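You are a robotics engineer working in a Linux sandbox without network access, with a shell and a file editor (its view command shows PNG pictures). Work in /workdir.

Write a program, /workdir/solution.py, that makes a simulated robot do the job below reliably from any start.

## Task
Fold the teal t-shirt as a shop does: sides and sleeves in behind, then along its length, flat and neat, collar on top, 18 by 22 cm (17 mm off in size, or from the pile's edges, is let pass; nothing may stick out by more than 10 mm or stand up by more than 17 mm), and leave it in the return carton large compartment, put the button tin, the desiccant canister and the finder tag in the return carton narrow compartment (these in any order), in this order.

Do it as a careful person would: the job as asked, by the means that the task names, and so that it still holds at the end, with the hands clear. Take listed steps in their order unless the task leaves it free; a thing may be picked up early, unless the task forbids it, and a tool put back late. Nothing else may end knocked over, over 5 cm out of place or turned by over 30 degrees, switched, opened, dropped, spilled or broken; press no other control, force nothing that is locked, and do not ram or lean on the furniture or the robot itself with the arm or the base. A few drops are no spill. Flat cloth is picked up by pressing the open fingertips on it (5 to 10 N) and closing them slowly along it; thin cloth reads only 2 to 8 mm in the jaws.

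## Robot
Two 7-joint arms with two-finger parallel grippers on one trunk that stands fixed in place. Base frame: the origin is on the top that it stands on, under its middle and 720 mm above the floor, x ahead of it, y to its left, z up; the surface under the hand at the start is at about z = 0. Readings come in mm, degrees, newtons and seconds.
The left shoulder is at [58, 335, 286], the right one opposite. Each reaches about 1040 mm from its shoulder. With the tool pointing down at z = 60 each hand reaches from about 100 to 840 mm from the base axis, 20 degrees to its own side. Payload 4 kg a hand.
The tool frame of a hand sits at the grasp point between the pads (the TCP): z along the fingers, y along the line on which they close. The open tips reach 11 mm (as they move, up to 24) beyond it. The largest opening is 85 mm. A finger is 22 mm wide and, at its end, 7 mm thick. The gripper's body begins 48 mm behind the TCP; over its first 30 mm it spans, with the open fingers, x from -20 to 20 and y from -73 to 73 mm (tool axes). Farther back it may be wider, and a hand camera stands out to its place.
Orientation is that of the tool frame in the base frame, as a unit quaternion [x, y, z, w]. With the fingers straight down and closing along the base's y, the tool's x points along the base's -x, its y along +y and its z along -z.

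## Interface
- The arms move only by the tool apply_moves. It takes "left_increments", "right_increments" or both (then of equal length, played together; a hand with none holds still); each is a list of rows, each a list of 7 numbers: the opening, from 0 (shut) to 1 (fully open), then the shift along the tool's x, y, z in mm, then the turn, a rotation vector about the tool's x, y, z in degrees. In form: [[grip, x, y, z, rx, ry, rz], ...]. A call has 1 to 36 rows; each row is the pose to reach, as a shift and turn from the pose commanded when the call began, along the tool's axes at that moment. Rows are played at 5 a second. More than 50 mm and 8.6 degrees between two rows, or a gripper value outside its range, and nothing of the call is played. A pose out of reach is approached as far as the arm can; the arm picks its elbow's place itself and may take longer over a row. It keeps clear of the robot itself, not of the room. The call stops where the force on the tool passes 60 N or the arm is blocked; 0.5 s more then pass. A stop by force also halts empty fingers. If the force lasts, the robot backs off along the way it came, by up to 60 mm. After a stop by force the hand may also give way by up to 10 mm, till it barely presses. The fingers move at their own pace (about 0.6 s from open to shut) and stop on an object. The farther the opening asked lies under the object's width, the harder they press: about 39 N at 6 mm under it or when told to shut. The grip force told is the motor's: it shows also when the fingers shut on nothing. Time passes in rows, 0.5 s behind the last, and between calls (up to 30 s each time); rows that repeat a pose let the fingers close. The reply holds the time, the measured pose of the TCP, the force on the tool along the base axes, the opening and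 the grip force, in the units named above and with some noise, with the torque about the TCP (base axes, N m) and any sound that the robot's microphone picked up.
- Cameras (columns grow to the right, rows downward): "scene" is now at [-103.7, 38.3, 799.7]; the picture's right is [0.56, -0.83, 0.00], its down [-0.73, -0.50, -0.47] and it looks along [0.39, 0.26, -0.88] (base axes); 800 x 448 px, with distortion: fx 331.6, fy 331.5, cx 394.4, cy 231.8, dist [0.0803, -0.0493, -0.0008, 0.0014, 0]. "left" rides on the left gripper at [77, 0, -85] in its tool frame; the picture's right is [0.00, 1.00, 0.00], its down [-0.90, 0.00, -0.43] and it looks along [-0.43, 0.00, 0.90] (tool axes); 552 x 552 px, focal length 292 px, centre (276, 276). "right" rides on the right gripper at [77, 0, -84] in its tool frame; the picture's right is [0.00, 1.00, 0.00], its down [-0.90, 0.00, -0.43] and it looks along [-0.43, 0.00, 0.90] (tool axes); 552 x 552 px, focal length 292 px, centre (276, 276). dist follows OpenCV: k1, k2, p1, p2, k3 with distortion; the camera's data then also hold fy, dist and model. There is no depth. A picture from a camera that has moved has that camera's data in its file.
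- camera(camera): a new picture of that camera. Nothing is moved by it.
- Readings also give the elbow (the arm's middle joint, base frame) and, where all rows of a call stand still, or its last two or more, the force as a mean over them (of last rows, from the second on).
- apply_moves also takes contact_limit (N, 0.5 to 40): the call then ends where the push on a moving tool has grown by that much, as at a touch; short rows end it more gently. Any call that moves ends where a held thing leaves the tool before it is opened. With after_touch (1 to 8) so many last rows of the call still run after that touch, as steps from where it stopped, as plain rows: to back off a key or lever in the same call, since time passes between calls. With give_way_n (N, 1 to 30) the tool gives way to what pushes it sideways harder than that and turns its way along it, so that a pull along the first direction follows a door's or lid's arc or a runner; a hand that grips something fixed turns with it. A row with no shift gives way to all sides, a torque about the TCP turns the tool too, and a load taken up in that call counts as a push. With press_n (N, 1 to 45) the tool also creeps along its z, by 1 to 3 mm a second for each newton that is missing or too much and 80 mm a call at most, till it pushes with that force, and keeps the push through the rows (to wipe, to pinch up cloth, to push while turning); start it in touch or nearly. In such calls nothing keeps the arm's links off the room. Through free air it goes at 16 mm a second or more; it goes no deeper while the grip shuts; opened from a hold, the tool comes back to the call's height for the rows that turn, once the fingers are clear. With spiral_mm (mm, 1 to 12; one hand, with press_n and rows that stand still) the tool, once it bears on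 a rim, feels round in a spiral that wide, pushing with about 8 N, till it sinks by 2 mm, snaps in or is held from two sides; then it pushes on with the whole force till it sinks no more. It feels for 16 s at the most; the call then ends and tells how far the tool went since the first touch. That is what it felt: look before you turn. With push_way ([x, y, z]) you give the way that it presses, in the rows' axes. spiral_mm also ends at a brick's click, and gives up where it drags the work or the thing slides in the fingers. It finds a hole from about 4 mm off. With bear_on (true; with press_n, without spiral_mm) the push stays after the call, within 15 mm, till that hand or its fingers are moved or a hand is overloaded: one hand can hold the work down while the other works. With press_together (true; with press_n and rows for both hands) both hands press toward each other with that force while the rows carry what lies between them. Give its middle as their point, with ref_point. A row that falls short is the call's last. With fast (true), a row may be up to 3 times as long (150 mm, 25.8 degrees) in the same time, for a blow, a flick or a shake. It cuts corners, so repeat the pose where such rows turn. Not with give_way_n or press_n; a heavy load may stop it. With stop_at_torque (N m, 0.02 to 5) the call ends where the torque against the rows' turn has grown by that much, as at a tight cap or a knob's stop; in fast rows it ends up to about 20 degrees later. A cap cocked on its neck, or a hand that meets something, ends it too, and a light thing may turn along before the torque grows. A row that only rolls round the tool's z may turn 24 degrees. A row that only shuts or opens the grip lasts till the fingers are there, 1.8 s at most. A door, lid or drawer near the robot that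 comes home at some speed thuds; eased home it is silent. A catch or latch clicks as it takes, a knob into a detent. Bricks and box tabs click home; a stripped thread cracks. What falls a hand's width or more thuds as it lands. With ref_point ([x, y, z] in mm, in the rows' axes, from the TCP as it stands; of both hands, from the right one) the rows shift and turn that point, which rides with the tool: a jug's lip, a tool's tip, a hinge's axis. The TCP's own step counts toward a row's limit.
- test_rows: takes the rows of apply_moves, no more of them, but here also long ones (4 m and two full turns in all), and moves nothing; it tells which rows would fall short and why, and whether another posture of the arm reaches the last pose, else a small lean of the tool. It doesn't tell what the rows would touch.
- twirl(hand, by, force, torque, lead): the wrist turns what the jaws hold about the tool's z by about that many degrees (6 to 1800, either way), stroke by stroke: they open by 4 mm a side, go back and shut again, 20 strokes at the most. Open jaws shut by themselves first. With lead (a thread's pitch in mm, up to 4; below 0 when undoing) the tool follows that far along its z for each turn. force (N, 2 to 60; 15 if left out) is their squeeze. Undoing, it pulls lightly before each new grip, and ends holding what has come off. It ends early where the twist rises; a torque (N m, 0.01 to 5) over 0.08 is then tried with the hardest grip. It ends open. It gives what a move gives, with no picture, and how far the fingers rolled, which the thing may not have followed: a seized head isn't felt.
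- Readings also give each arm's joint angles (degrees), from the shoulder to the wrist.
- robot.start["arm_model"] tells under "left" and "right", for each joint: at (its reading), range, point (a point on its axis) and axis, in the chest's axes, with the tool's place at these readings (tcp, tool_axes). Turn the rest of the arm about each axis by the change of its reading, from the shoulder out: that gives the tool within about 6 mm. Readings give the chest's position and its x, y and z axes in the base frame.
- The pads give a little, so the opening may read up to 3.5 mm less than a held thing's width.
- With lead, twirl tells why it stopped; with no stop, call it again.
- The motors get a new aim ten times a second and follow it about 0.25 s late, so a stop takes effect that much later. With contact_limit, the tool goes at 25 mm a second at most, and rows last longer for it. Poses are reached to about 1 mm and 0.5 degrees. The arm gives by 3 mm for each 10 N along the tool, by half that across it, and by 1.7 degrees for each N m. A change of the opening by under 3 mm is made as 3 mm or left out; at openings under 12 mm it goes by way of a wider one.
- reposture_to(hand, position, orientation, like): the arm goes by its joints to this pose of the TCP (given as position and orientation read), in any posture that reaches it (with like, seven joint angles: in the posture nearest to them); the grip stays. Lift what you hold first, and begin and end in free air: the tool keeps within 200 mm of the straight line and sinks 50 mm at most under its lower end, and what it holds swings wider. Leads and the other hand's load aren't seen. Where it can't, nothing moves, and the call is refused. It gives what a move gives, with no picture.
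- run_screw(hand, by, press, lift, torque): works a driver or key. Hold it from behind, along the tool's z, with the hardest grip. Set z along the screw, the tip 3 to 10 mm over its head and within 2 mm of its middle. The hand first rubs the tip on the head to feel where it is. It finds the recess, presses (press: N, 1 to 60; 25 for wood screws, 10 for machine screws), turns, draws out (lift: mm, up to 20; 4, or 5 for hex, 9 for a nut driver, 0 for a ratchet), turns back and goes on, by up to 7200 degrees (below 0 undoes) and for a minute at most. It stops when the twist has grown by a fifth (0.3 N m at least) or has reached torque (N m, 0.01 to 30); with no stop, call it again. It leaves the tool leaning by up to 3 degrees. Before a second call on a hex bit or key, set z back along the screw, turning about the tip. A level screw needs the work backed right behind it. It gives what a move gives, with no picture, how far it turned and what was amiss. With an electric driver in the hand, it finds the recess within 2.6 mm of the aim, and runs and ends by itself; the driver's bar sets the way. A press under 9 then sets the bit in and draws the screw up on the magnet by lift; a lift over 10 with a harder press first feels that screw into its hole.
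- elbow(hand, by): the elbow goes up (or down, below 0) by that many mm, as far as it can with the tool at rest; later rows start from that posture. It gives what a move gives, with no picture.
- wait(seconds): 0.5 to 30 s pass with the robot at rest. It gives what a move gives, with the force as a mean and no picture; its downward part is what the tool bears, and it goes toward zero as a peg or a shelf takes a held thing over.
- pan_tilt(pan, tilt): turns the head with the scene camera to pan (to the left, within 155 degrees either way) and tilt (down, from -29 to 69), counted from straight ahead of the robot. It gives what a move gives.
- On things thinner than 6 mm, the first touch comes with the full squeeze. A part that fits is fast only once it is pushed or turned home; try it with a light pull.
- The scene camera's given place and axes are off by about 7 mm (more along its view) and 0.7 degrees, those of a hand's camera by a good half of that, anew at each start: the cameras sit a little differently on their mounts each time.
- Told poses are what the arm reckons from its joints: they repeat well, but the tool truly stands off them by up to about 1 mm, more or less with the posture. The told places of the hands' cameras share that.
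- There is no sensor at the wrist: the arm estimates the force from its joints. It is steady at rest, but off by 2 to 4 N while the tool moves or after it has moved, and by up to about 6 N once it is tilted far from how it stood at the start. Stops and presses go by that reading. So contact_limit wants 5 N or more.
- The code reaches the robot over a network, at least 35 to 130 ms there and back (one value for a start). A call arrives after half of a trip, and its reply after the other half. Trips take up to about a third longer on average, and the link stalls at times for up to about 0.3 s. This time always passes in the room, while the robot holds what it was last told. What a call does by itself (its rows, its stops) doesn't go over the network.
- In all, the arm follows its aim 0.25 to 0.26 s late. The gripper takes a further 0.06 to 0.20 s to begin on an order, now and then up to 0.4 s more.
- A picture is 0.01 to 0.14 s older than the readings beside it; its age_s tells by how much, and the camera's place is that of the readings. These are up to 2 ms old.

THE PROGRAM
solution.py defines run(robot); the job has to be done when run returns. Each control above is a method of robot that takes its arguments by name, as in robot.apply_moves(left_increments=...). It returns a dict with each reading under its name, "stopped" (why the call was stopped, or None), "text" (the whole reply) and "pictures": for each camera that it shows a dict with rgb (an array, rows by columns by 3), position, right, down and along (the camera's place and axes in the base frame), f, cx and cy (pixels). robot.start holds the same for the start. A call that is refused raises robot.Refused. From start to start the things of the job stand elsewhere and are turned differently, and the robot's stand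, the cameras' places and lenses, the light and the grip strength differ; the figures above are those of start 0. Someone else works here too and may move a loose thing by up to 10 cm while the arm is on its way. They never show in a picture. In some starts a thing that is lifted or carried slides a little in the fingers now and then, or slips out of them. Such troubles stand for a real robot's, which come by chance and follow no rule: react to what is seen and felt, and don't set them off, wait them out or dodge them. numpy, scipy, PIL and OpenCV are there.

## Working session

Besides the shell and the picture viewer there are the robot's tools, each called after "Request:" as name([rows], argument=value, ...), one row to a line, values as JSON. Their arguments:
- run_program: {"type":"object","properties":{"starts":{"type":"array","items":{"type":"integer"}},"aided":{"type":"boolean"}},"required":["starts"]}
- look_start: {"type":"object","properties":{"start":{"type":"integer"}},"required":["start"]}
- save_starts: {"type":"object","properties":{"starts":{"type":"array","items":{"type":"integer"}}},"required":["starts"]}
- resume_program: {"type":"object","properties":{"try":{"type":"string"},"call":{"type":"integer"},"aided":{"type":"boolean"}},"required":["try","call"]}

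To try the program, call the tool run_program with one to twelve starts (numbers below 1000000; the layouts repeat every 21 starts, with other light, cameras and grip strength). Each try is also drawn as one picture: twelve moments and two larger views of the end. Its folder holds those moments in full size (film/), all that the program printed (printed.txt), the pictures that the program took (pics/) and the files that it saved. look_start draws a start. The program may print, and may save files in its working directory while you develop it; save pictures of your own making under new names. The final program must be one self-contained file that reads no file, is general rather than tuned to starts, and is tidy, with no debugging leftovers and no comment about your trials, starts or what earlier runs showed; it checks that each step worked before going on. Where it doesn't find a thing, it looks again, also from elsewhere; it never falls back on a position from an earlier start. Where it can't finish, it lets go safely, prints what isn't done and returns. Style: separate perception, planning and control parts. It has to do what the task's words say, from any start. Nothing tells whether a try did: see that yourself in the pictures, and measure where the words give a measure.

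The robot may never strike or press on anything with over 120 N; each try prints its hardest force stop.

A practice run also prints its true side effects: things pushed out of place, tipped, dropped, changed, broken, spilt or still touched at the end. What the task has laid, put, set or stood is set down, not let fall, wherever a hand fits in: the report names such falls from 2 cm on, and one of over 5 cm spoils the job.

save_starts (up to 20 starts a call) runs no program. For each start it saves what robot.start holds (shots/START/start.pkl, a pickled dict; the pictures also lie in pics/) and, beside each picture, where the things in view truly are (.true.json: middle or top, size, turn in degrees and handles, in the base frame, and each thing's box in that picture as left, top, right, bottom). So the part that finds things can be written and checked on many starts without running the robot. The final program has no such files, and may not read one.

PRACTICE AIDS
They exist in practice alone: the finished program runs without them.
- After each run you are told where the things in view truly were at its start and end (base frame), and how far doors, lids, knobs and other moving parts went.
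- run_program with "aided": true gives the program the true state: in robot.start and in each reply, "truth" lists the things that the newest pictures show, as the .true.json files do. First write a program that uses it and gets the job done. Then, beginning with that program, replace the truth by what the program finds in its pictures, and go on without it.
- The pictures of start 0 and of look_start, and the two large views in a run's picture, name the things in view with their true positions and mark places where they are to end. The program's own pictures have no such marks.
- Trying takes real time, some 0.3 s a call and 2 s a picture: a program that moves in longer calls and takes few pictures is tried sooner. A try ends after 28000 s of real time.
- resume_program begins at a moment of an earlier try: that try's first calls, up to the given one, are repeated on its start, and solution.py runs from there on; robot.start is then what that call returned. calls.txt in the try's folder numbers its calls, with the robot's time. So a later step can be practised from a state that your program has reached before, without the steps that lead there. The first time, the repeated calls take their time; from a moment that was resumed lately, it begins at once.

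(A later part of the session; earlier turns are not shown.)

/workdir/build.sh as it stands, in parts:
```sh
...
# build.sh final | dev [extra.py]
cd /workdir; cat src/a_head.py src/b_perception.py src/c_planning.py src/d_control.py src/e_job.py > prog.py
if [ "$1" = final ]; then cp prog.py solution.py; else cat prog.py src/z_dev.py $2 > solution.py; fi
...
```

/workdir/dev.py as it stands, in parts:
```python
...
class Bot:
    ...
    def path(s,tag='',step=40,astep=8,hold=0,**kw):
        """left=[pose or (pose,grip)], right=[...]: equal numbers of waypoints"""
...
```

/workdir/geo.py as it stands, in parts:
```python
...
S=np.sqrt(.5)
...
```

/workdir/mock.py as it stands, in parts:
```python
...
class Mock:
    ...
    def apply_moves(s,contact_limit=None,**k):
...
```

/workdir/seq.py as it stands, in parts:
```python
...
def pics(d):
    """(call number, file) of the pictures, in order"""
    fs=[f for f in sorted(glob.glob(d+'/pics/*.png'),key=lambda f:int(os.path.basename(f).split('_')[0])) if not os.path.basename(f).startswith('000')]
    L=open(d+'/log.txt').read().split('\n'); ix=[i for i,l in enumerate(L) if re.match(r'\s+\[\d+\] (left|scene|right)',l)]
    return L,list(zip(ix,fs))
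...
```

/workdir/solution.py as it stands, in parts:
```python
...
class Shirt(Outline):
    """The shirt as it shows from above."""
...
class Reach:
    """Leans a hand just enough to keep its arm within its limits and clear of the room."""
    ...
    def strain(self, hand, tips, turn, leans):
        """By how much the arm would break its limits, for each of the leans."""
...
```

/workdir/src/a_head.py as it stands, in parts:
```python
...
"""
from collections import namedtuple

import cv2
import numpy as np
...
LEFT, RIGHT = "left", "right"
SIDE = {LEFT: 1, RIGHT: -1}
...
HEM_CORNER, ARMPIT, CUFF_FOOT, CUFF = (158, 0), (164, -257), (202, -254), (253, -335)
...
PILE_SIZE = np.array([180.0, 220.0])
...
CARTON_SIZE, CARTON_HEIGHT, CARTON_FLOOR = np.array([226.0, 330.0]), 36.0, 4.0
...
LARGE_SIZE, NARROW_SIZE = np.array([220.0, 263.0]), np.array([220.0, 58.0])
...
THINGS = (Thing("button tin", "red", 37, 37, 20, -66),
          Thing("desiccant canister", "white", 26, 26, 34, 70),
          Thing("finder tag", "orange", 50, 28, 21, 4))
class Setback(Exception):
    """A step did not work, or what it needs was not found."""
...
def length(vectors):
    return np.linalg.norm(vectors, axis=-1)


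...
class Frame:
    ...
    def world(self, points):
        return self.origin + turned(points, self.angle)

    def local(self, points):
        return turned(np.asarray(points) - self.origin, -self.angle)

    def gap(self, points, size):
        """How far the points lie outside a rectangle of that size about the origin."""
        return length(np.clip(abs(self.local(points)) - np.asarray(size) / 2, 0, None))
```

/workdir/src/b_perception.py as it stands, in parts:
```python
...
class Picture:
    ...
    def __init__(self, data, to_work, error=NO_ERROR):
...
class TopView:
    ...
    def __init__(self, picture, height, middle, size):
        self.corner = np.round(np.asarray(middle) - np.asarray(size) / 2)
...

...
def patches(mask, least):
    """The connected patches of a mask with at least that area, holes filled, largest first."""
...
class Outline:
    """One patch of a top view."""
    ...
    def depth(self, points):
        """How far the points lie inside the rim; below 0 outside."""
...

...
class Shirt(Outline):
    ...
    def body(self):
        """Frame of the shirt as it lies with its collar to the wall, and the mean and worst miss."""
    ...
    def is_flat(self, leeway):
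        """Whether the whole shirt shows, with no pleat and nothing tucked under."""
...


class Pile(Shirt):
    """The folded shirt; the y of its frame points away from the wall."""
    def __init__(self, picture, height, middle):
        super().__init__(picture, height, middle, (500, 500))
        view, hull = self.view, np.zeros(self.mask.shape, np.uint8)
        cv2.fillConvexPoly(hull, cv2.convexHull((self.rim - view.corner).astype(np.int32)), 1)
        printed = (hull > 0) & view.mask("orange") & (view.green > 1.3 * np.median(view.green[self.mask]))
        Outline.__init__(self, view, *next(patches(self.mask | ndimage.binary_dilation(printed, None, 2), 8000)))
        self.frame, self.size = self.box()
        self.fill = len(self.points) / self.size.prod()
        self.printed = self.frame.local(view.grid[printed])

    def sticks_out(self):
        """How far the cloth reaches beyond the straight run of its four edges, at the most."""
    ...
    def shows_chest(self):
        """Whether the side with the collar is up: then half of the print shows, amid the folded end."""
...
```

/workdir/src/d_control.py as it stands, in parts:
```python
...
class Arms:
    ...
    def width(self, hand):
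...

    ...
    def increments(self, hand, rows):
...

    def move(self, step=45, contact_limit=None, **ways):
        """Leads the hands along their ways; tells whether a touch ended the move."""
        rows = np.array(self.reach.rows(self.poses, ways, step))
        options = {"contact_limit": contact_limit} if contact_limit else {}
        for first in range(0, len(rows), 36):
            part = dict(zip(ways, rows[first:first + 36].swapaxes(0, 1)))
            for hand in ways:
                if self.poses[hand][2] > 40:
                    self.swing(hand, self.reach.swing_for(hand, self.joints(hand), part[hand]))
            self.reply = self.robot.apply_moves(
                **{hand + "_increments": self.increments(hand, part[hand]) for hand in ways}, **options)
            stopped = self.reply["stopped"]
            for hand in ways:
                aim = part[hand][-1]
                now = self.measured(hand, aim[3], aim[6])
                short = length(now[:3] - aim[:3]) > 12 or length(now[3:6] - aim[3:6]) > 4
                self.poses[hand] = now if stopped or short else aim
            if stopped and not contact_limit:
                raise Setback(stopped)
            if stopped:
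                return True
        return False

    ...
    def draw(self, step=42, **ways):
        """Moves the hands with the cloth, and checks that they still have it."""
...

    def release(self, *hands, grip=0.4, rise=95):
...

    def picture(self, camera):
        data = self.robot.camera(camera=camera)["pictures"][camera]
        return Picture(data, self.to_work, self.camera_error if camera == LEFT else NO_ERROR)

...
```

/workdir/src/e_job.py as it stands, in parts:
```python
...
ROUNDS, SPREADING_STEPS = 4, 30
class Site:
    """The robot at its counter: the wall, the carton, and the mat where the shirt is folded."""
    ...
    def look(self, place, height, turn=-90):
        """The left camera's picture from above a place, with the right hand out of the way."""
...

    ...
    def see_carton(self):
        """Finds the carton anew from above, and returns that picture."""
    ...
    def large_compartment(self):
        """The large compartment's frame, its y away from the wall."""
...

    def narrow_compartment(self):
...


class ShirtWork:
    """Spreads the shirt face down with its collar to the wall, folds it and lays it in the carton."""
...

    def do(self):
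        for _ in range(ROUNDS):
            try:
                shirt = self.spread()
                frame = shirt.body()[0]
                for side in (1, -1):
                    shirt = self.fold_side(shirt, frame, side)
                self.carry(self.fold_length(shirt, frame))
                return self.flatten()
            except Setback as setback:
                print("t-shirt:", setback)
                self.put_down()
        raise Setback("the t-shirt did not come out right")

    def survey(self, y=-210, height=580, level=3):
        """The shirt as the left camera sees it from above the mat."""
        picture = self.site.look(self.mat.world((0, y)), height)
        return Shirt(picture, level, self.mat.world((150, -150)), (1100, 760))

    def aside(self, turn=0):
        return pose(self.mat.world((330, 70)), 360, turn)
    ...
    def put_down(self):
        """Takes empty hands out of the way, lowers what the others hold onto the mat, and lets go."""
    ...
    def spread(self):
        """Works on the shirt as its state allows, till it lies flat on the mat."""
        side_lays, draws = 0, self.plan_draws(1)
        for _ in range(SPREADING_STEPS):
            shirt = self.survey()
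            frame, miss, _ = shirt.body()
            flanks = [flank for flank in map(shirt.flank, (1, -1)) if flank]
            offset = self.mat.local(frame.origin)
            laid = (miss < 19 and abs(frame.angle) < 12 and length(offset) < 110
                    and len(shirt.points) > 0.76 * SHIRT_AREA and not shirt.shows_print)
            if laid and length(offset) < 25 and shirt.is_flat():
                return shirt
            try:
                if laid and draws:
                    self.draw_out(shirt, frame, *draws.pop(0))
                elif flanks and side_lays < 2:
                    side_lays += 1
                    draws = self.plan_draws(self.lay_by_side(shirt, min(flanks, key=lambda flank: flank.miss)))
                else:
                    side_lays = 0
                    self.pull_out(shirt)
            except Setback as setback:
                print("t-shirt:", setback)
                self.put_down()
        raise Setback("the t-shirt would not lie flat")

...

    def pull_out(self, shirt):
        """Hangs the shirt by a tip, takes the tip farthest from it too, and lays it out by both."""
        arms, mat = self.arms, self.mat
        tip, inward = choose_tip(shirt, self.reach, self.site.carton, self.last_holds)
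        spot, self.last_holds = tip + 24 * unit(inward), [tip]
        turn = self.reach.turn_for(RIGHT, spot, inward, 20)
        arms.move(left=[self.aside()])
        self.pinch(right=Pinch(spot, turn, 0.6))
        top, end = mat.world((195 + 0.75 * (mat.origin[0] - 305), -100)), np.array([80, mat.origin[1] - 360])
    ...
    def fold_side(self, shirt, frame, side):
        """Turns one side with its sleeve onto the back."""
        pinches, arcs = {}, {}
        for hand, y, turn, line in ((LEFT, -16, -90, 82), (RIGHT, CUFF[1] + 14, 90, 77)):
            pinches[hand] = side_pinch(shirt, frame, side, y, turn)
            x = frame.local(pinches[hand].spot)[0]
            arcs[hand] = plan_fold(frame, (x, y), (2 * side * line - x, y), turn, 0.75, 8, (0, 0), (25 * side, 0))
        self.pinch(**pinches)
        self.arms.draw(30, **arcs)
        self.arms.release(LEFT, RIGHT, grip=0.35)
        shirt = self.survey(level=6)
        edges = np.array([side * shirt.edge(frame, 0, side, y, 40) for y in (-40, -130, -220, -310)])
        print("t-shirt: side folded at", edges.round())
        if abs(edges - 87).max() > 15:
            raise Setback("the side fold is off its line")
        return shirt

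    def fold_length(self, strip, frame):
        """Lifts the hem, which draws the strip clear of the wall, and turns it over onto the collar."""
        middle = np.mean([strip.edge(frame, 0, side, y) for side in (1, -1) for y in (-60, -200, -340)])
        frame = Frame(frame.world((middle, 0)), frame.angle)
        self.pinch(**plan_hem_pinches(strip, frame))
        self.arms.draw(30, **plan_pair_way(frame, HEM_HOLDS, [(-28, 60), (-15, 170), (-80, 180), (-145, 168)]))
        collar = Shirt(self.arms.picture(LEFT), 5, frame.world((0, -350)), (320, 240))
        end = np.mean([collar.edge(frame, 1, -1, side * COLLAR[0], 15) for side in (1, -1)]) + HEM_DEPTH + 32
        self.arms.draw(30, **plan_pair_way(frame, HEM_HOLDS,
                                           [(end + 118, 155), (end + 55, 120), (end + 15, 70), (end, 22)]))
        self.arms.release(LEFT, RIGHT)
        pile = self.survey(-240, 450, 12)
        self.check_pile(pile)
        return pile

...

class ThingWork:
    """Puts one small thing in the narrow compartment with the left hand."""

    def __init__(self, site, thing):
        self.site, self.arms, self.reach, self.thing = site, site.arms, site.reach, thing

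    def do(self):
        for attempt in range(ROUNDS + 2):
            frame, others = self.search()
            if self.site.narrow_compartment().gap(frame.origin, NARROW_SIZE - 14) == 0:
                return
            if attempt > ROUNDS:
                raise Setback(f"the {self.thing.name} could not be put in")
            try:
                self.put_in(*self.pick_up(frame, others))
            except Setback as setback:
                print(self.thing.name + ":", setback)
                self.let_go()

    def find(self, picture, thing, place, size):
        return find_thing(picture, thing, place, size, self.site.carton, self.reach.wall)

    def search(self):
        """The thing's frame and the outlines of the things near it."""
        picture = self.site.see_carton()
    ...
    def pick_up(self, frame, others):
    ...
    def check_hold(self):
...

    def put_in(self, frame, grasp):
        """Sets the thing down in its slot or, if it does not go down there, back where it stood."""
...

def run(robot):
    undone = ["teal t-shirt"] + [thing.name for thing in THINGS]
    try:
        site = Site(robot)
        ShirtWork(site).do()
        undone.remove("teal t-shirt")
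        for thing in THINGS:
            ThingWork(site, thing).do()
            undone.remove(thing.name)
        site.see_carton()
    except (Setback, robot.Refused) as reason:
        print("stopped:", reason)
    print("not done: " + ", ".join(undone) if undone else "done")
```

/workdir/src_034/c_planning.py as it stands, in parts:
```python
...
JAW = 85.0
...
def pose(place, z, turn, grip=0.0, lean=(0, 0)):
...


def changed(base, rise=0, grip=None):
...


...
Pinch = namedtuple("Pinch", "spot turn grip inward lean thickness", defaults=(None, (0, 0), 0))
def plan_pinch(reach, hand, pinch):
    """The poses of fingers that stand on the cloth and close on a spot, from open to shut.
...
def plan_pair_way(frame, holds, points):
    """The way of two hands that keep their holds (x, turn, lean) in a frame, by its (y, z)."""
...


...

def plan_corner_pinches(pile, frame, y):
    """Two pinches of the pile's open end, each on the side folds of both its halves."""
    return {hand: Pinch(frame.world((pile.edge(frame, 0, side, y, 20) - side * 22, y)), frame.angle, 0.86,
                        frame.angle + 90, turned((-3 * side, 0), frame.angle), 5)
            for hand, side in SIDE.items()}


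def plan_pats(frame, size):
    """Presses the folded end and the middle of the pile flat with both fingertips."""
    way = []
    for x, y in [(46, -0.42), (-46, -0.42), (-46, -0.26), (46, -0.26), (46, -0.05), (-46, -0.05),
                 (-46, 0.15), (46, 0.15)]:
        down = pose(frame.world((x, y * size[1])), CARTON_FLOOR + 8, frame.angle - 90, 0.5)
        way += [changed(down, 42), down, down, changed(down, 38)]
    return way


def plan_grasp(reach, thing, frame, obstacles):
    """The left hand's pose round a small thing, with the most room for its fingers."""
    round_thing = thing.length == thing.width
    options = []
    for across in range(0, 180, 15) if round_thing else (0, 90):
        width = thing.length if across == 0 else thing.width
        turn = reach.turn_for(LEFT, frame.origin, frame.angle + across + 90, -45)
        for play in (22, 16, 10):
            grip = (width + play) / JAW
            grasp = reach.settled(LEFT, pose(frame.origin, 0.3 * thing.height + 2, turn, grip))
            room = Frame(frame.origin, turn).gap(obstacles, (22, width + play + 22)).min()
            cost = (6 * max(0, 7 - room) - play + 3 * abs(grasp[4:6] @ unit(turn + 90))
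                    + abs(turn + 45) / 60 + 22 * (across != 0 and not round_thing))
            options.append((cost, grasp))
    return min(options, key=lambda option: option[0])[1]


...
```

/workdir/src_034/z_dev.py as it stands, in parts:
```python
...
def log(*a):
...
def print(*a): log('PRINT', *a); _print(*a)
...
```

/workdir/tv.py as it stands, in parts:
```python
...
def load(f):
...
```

View /workdir/view/a.png

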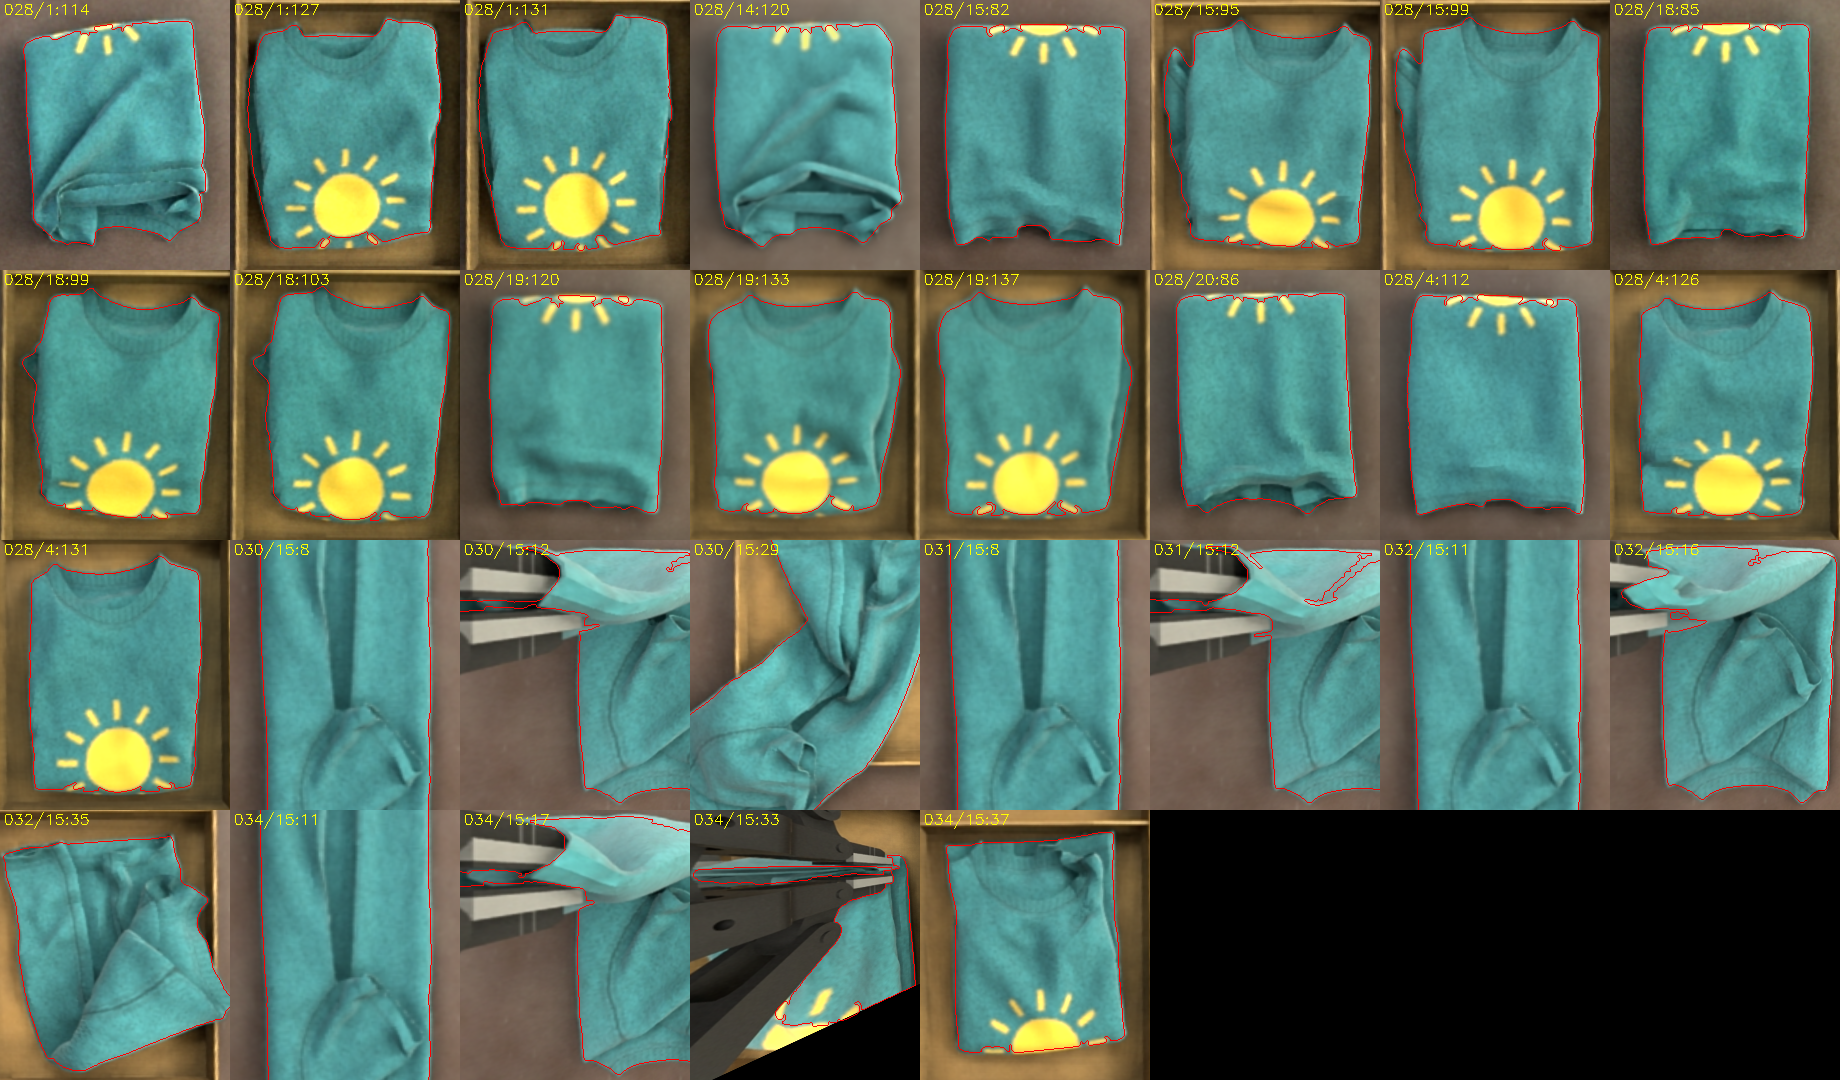

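```bash
cd /workdir && python - <<'E'
p='src/b_perception.py'; s=open(p).read()
s=s.replace('''        Outline.__init__(self, view, *next(patches(self.mask | ndimage.binary_dilation(printed, None, 2), 8000)))
''','''        whole = ndimage.binary_closing(self.mask | printed, iterations=5)
        Outline.__init__(self, view, *next(patches(whole, 8000)))
''')
open(p,'w').write(s)

p='src/c_planning.py'; s=open(p).read()
s=s.replace('''def plan_corner_pinches(pile, frame, y):
    """Two pinches of the pile's open end, each on the side folds of both its halves."""
''','''def plan_corner_pinches(pile, y):
    """Two pinches of the pile's open end, each on the side folds of both its halves."""
    frame = pile.frame
''')
a=s.index('def plan_pats'); b=s.index('def plan_grasp')
s=s[:a]+'''def plan_strokes(reach, pile):
    """At each shoulder one finger holds the pile down, while the other strokes it outward."""
    way = []
    for x in (58, -58):
        pinch = Pinch(pile.frame.world((x, pile.size[1] / 2 - 74)), pile.frame.angle, 0.74, pile.frame.angle - 90)
        stroke = [changed(each, CARTON_FLOOR + 4) for each in plan_pinch(reach, LEFT, pinch)[-3::-1]]
        way += [changed(stroke[0], 55), changed(stroke[0], 12), *stroke, stroke[-1], changed(stroke[-1], 55)]
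    return way


def plan_pats(pile):
    """Presses the folded end and the middle of the pile flat with both fingertips."""
    way = []
    for x, y in [(46, 0.15), (-46, 0.15), (-46, -0.05), (46, -0.05), (46, -0.26), (-46, -0.26),
                 (-46, -0.42), (46, -0.42)]:
        down = pose(pile.frame.world((x, y * pile.size[1])), CARTON_FLOOR + 8, pile.frame.angle - 90, 0.5)
        way += [changed(down, 42), down, down, changed(down, 38)]
    return way


'''+s[b:]
open(p,'w').write(s)

p='src/d_control.py'; s=open(p).read()
s=s.replace('''            self.reply = self.robot.apply_moves(
                **{hand + "_increments": self.increments(hand, part[hand]) for hand in ways}, **options)
''','''            increments = {hand + "_increments": self.increments(hand, part[hand]) for hand in ways}
            try:
                self.reply = self.robot.apply_moves(**increments, **options)
            except self.robot.Refused as refusal:
                raise Setback(str(refusal)) from refusal
''')
s=s.replace('''    def picture(self, camera):''','''    def let_go(self, hand):
        """Lowers what the hand holds, if anything, till it stands, and opens the fingers a little."""
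        if self.poses[hand][6] == 0 and self.width(hand) > 0.4:
            self.move(contact_limit=7, **{hand: [changed(self.poses[hand], 8 - self.poses[hand][2])]})
        grip = min((self.width(hand) + 11) / JAW, 1)
        self.move(**{hand: [changed(self.poses[hand], rise, grip) for rise in (0, 0, 0, 20, 90)]})

    def picture(self, camera):''')
open(p,'w').write(s)

p='src/e_job.py'; s=open(p).read()
a=s.index('    def do(self):\n        for _ in range(ROUNDS):'); b=s.index('    def survey(')
s=s[:a]+'''    def do(self):
        """Folds the shirt, anew if it does not come out well; tells whether it did."""
        for rounds_left in reversed(range(ROUNDS)):
            try:
                shirt = self.spread()
                frame = shirt.body()[0]
                for side in (1, -1):
                    shirt = self.fold_side(shirt, frame, side)
                self.carry(self.fold_length(shirt, frame, strict=rounds_left > 0))
                self.flatten()
                if self.lies_well():
                    return True
                if not rounds_left:
                    return False
            except Setback as setback:
                print("t-shirt:", setback)
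                self.put_down()
        raise Setback("the t-shirt could not be folded")

'''+s[b:]
s=s.replace('''    def survey(self, y=-210, height=580, level=3):
        """The shirt as the left camera sees it from above the mat."""
        picture = self.site.look(self.mat.world((0, y)), height)
''','''    def survey(self, level=3):
        """The shirt as the left camera sees it from above the mat."""
        picture = self.site.look(self.mat.world((0, -210)), 580)
''')
s=s.replace('''            if laid and length(offset) < 25 and shirt.is_flat():
                return shirt
            try:
                if laid and draws:
''','''            if laid and length(offset) < 25 and shirt.is_flat(1.56 - 0.08 * len(draws)):
                return shirt
            try:
                if (self.site.carton.gap(shirt.points, CARTON_SIZE) == 0).mean() > 0.3:
                    self.fetch_back(shirt)
                elif laid and draws:
''')
s=s.replace('''    def pull_out(self, shirt):''','''    def fetch_back(self, shirt):
        """Lifts the shirt out of the carton, and lays it on the mat."""
        goal = self.site.large_compartment()
        inside = shirt.points[goal.gap(shirt.points, LARGE_SIZE - 110) == 0]
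        if not len(inside):
            return self.pull_out(shirt)
        pinch = Pinch(inside[shirt.depth(inside).argmax()], goal.angle - 90, 0.6)
        self.arms.pinch({LEFT: [changed(each, CARTON_FLOOR + 1) for each in plan_pinch(self.reach, LEFT, pinch)]}, 120)
        self.arms.check_hold(LEFT)
        self.arms.draw(left=[pose(goal.world((-30, -30)), 420, -90)])
        self.put_down()

    def pull_out(self, shirt):''')
s=s.replace("(LEFT, -16, -90, 82), (RIGHT, CUFF[1] + 14, 90, 77)","(LEFT, -16, -90, 86), (RIGHT, CUFF[1] + 14, 90, 84)")
s=s.replace("if abs(edges - 87).max() > 15:","if abs(edges - 88).max() > 13:")
s=s.replace("def fold_length(self, strip, frame):","def fold_length(self, strip, frame, strict):")
a=s.index('        pile = self.survey(-240, 450, 12)'); b=s.index('class ThingWork')
s=s[:a]+'''        place = self.mat.world((0, -240))
        pile = Pile(self.site.look(place, 450), 12, place)
        print("t-shirt: folded to", pile.size.round())
        if strict and (abs(pile.size - PILE_SIZE - (5, 8)).max() > 19 or pile.fill < 0.83):
            raise Setback("the halves do not lie on each other")
        return pile

    def carry(self, pile):
        """Takes the pile by hem and collar together, and lays it in the carton with the collar up."""
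        self.site.see_carton()
        frame, y = pile.frame, 58 - pile.size[1] / 2
        pinches = plan_corner_pinches(pile, y)
        holds = {hand: (frame.local(pinch.spot)[0], 0, -4 * SIDE[hand]) for hand, pinch in pinches.items()}
        self.arms.move(48, **{hand: [pose(frame.world((110 * side, y)), 200, pinches[hand].turn)]
                              for hand, side in SIDE.items()})
        self.pinch(**pinches)
        self.arms.draw(30, **plan_pair_way(frame, holds, [(y + 15, 70)]))
        self.arms.draw(30, **plan_pair_way(frame, holds, [(y + 85, 170), (y + 105, 265)]))
        goal = self.site.large_compartment()
        self.arms.draw(40, **plan_pair_way(goal, holds, 3 * [(-175, 265)]))
        self.arms.draw(25, **plan_pair_way(goal, holds, [(-175, 190), (-75, 165), (3, 115), (47, 55), (60, 18)]))
        self.arms.release(LEFT, RIGHT)

    def see_pile(self):
        """The pile in the carton, and whether it lies within the large compartment."""
        picture, goal = self.site.see_carton(), self.site.large_compartment()
        pile = Pile(picture, 16, goal.origin)
        return pile, goal.gap(pile.rim, LARGE_SIZE).max() < 4

    def flatten(self):
        """Strokes the shoulders smooth where they were held, and pats the pile flat."""
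        pile, within = self.see_pile()
        if not within or abs(pile.size - PILE_SIZE).max() > 40:
            raise Setback("the pile has not landed well in the carton")
        self.arms.move(30, left=plan_strokes(self.reach, pile))
        self.arms.move(48, left=plan_pats(pile))

    def lies_well(self):
        pile, within = self.see_pile()
        print(f"t-shirt: pile of {pile.size[0]:.0f} by {pile.size[1]:.0f} mm, "
              f"{pile.sticks_out():.0f} mm stick out")
        return (within and pile.shows_chest() and pile.fill > 0.87 and pile.sticks_out() <= 10
                and abs(pile.size - PILE_SIZE - 1).max() <= 15)


'''+s[b:]
a=s.index('class ThingWork')
t=s[a:]
t=t.replace('''    def do(self):
        for attempt in range(ROUNDS + 2):
            frame, others = self.search()
            if self.site.narrow_compartment().gap(frame.origin, NARROW_SIZE - 14) == 0:
                return
            if attempt > ROUNDS:
                raise Setback(f"the {self.thing.name} could not be put in")
            try:
                self.put_in(*self.pick_up(frame, others))
            except Setback as setback:
                print(self.thing.name + ":", setback)
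                self.let_go()
''','''    def do(self):
        """Puts the thing in, unless it is there; tells whether it is seen there in the end."""
        for rounds_left in reversed(range(ROUNDS + 2)):
            try:
                frame, others = self.search()
                if self.site.narrow_compartment().gap(frame.origin, NARROW_SIZE - 14) == 0:
                    return True
                if rounds_left:
                    self.put_in(*self.pick_up(frame, others))
            except Setback as setback:
                print(self.thing.name + ":", setback)
                self.arms.let_go(LEFT)
        return False
''')
t=t.replace('''                break
        self.let_go()

    def let_go(self):
        grip = min((self.arms.width(LEFT) + 11) / JAW, 1)
        self.arms.move(left=[changed(self.arms.poses[LEFT], rise, grip) for rise in (0, 0, 0, 20, 90)])
''','''                break
        self.arms.let_go(LEFT)
''')
b=t.index('def run(robot)')
t=t[:b]+'''def do_job(site, done):
    shirt_work = ShirtWork(site)
    done["teal t-shirt"] = shirt_work.do()
    for _ in range(2):
        for thing in THINGS:
            done[thing.name] = ThingWork(site, thing).do()
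    done["teal t-shirt"] = shirt_work.lies_well()


def run(robot):
    done = dict.fromkeys(["teal t-shirt"] + [thing.name for thing in THINGS], False)
    site = None
    try:
        site = Site(robot)
        do_job(site, done)
    except (Setback, robot.Refused) as reason:
        print("stopped:", reason)
        for hand in SIDE if site else ():
            with suppress(Setback):
                site.arms.let_go(hand)
    undone = [name for name in done if not done[name]]
    print("not done: " + ", ".join(undone) if undone else "done")
'''
s=s[:a]+t
open(p,'w').write(s)
p='src/a_head.py'; s=open(p).read()
s=s.replace("from collections import namedtuple\n","from collections import namedtuple\nfrom contextlib import suppress\n")
open(p,'w').write(s)
E
./build.sh final; grep -n "def holds_cloth" -A3 src/d_control.py
```

```text
1277 solution.py
83:    def holds_cloth(self, hand):
84-        return self.poses[hand][6] == 0 and self.width(hand) > 0.4
85-
86-    def check_hold(self, *hands):
```

```bash
cd /workdir && python - <<'E'
p='src/d_control.py'; s=open(p).read()
s=s.replace('''    def let_go(self, hand):
        """Lowers what the hand holds, if anything, till it stands, and opens the fingers a little."""
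        if self.poses[hand][6] == 0 and self.width(hand) > 0.4:
            self.move(contact_limit=7, **{hand: [changed(self.poses[hand], 8 - self.poses[hand][2])]})
        grip = min((self.width(hand) + 11) / JAW, 1)
        self.move(**{hand: [changed(self.poses[hand], rise, grip) for rise in (0, 0, 0, 20, 90)]})
''','''    def open_and_rise(self, hand):
        grip = min((self.width(hand) + 11) / JAW, 1)
        self.move(**{hand: [changed(self.poses[hand], rise, grip) for rise in (0, 0, 0, 20, 90)]})

    def let_go(self, hand):
        """Lowers what the hand holds, if anything, till it stands, and leaves it there."""
        if self.holds(hand):
            self.move(contact_limit=7, **{hand: [changed(self.poses[hand], 8 - self.poses[hand][2])]})
        if self.poses[hand][2] < 100:
            self.open_and_rise(hand)
''').replace("holds_cloth","holds")
open(p,'w').write(s)
p='src/e_job.py'; s=open(p).read()
s=s.replace("holds_cloth","holds").replace('''                break
        self.arms.let_go(LEFT)''','''                break
        self.arms.open_and_rise(LEFT)''')
open(p,'w').write(s)
E
cat > x1.py <<'E'
SPREADING_STEPS = 12
_body = Shirt.body
def _b(s):
    f, m, w = r = _body(s)
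    if not hasattr(s, 'logged'): s.logged = 1; log('BODY', f.origin.round(), round(f.angle, 1), 'miss', round(m,1), 'worst', round(w), 'area', len(s.points)//1000, 'span', round(np.ptp(f.local(s.rim)[:, 0])))
    return r
Shirt.body = _b
_pile = Pile.__init__
def _p(s, *a):
    _pile(s, *a); log('PILE', s.frame.origin.round(), round(s.frame.angle), s.size.round(), 'out', round(s.sticks_out()), 'fill', round(s.fill, 2), 'print', len(s.printed), s.shows_chest())
Pile.__init__ = _p
def stereo(site):
    for x in (55, -55): site.look(site.large_compartment().world((x, 70)), 330)
def dev(robot):
    global ROUNDS
    site = Site(robot); e = site.arms.camera_error; log('SITE wall', site.reach.wall, 'carton', site.carton.origin.round(1), round(site.carton.angle,1), 'err', e.shift.round(1), 'scale', round(e.scale, 4), 'frame', site.arms.to_work.as_rotvec(degrees=True)[2].round(1))
    ROUNDS = 1
    try: print('shirt', ShirtWork(site).do())
    except Setback as e: print(e); return
    stereo(site)
    ROUNDS = 3
    for thing in THINGS: print(thing.name, ThingWork(site, thing).do())
E
./build.sh dev x1.py
cat > mock4.py <<'E'
"""mock of the whole job with canned pictures, chosen by the calling step"""
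import solution as S, glob, os, numpy as np, sys, inspect, time
from mock import Mock
from tv import load
from seq import pics
if os.path.exists('log.txt'): os.remove('log.txt')
def G(b,st):
    L,P=pics(f'runs/{b}_start{st}'); return {int(L[i].split()[0][1:-1]):f for i,f in P if 'left' in f}
A=G('028',15); K=sorted(A); print(K); R='runs/034_start15/pics/%03d_left.png'
seq={'calibrate':[A[K[0]],A[K[1]],A[K[2]]],'spread':[A[K[3]],A[27],A[37],A[44],A[52],A[59]],'fold_side':[A[66],A[73]],'fold_length':[R%110,R%117]}
class M(Mock):
    def camera(s,camera):
        if camera=='scene': return s.start
        st=[f.function for f in inspect.stack(0)]
        if 'see_pile' in st or 'stereo' in st: f=R%141
        elif 'see_carton' in st: f=A[K[1]]
        else:
            k=next((k for k in seq if k in st),None); f=(seq[k].pop(0) if len(seq[k])>1 else seq[k][0]) if k else A[K[1]]
        return {'pictures':{camera:load(f)}}
orig=S.Reach.settled
def st(self,hand,w,slack=0,level=False):
    p=orig(self,hand,w,slack,level); e=self.strain(hand,p[:3],p[3],p[None,4:6])[0]
    if e>max(slack,2): S.log('   STRAIN',hand,np.round(p),round(e))
    return p
S.Reach.settled=st; S.ThingWork.check_hold=lambda *a:None
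t=time.time(); S.run(M(15,[])); print(time.time()-t)
E
python mock4.py; grep -v "^     " log.txt | cut -c1-170 | awk 'NR<14 || /PRINT|PILE|BODY|STRAIN|flatten|Trace|Error/' | head -70
```

```text
1343 solution.py
[4, 6, 9, 11, 19, 27, 37, 44, 52, 59, 66, 73, 82, 84, 95, 99, 101, 104, 106, 115, 117, 119, 121, 131, 133, 135, 137, 146]
t-shirt: side folded at [81. 82. 84. 82.]
t-shirt: side folded at [85. 85. 84. 79.]
t-shirt: folded to [180. 228.]
t-shirt: pile of 170 by 215 mm, 4 mm stick out
shirt True
button tin False
desiccant canister: the desiccant canister is not in view
desiccant canister: the desiccant canister is not in view
desiccant canister: the desiccant canister is not in view
desiccant canister: the desiccant canister is not in view
desiccant canister: the desiccant canister is not in view
desiccant canister False
finder tag False
14.180902004241943
[1 0 t=0.0] aim_head<locate_carton pan_tilt L[622,82,294] t135 l[0,0] w85.1 F[0,0,0] | R[295,-233,288] t135 l[0,0] w85.1 F[0,0,0] 
[3 1 t=4.3] look<calibrate 18 L[670,-74,378] t89 l[0,10] w2.0 F[0,0,0] | R[67,-307,230] t-1 l[-17,0] w85.0 F[0,0,0] 
   NOTE 
[4 1 t=4.3] swing<unwind reposture_to L[670,-74,378] t89 l[0,10] w2.0 F[0,0,0] | R[67,-307,230] t-1 l[-17,0] w85.0 F[0,0,0] 
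   NOTE 
[5 1 t=4.3] swing<unwind reposture_to L[670,-74,378] t89 l[0,10] w2.0 F[0,0,0] | R[67,-307,230] t-1 l[-17,0] w85.0 F[0,0,0] 
   NOTE 
[7 1 t=9.6] look<calibrate 23 L[671,40,378] t-90 l[0,-10] w2.0 F[0,0,0] | R[67,-307,230] t-1 l[-17,0] w85.0 F[0,0,0] 
   NOTE 
[8 1 t=9.6] swing<unwind reposture_to L[671,40,378] t-90 l[0,-10] w2.0 F[0,0,0] | R[67,-307,230] t-1 l[-17,0] w85.0 F[0,0,0] 
   NOTE 
[9 1 t=9.6] swing<unwind reposture_to L[671,40,378] t-90 l[0,-10] w2.0 F[0,0,0] | R[67,-307,230] t-1 l[-17,0] w85.0 F[0,0,0] 
   NOTE 
BODY [303.  24.] -75.2 miss 90.0 worst 207 area 35 span 222
BODY [356.  39.] -1.3 miss 1.8 worst 10 area 149 span 496
   STRAIN right [ 212. -357.    0.  -21.    0.    0.    0.] 2
BODY [362.   5.] -0.9 miss 2.3 worst 10 area 148 span 492
BODY [303.   6.] 1.5 miss 1.5 worst 9 area 151 span 505
BODY [305.  44.] 1.0 miss 1.8 worst 8 area 151 span 501
PRINT t-shirt: side folded at [81. 82. 84. 82.]
PRINT t-shirt: side folded at [85. 85. 84. 79.]
PILE [ 314. -186.] 2 [180. 228.] out 10 fill 0.92 print 305 False
PRINT t-shirt: folded to [180. 228.]
PILE [688. -21.] 4 [170. 215.] out 4 fill 0.95 print 2468 True
[121 4 t=176.8] flatten<dev 36 L[626,26,8] t3 l[0,0] w47.175 F[0,0,0] | R[67,-321,230] t-1 l[-17,0] w34.0 F[0,0,0] 
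[122 4 t=178.5] flatten<dev 5 L[626,34,63] t3 l[0,0] w62.9 F[0,0,0] | R[67,-321,230] t-1 l[-17,0] w34.0 F[0,0,0] 
[123 4 t=186.4] flatten<dev 36 L[645,-86,12] t-87 l[0,0] w42.5 F[0,0,0] | R[67,-321,230] t-1 l[-17,0] w34.0 F[0,0,0] 
[124 4 t=189.3] flatten<dev 11 L[739,-115,50] t-87 l[0,0] w42.5 F[0,0,0] | R[67,-321,230] t-1 l[-17,0] w34.0 F[0,0,0] 
PILE [688. -21.] 4 [170. 215.] out 4 fill 0.95 print 2468 True
PRINT t-shirt: pile of 170 by 215 mm,4 mm stick out
PRINT shirt True
PRINT button tin False
PRINT desiccant canister: the desiccant canister is not in view
PRINT desiccant canister: the desiccant canister is not in view
PRINT desiccant canister: the desiccant canister is not in view
PRINT desiccant canister: the desiccant canister is not in view
PRINT desiccant canister: the desiccant canister is not in view
PRINT desiccant canister False
PRINT finder tag False
```

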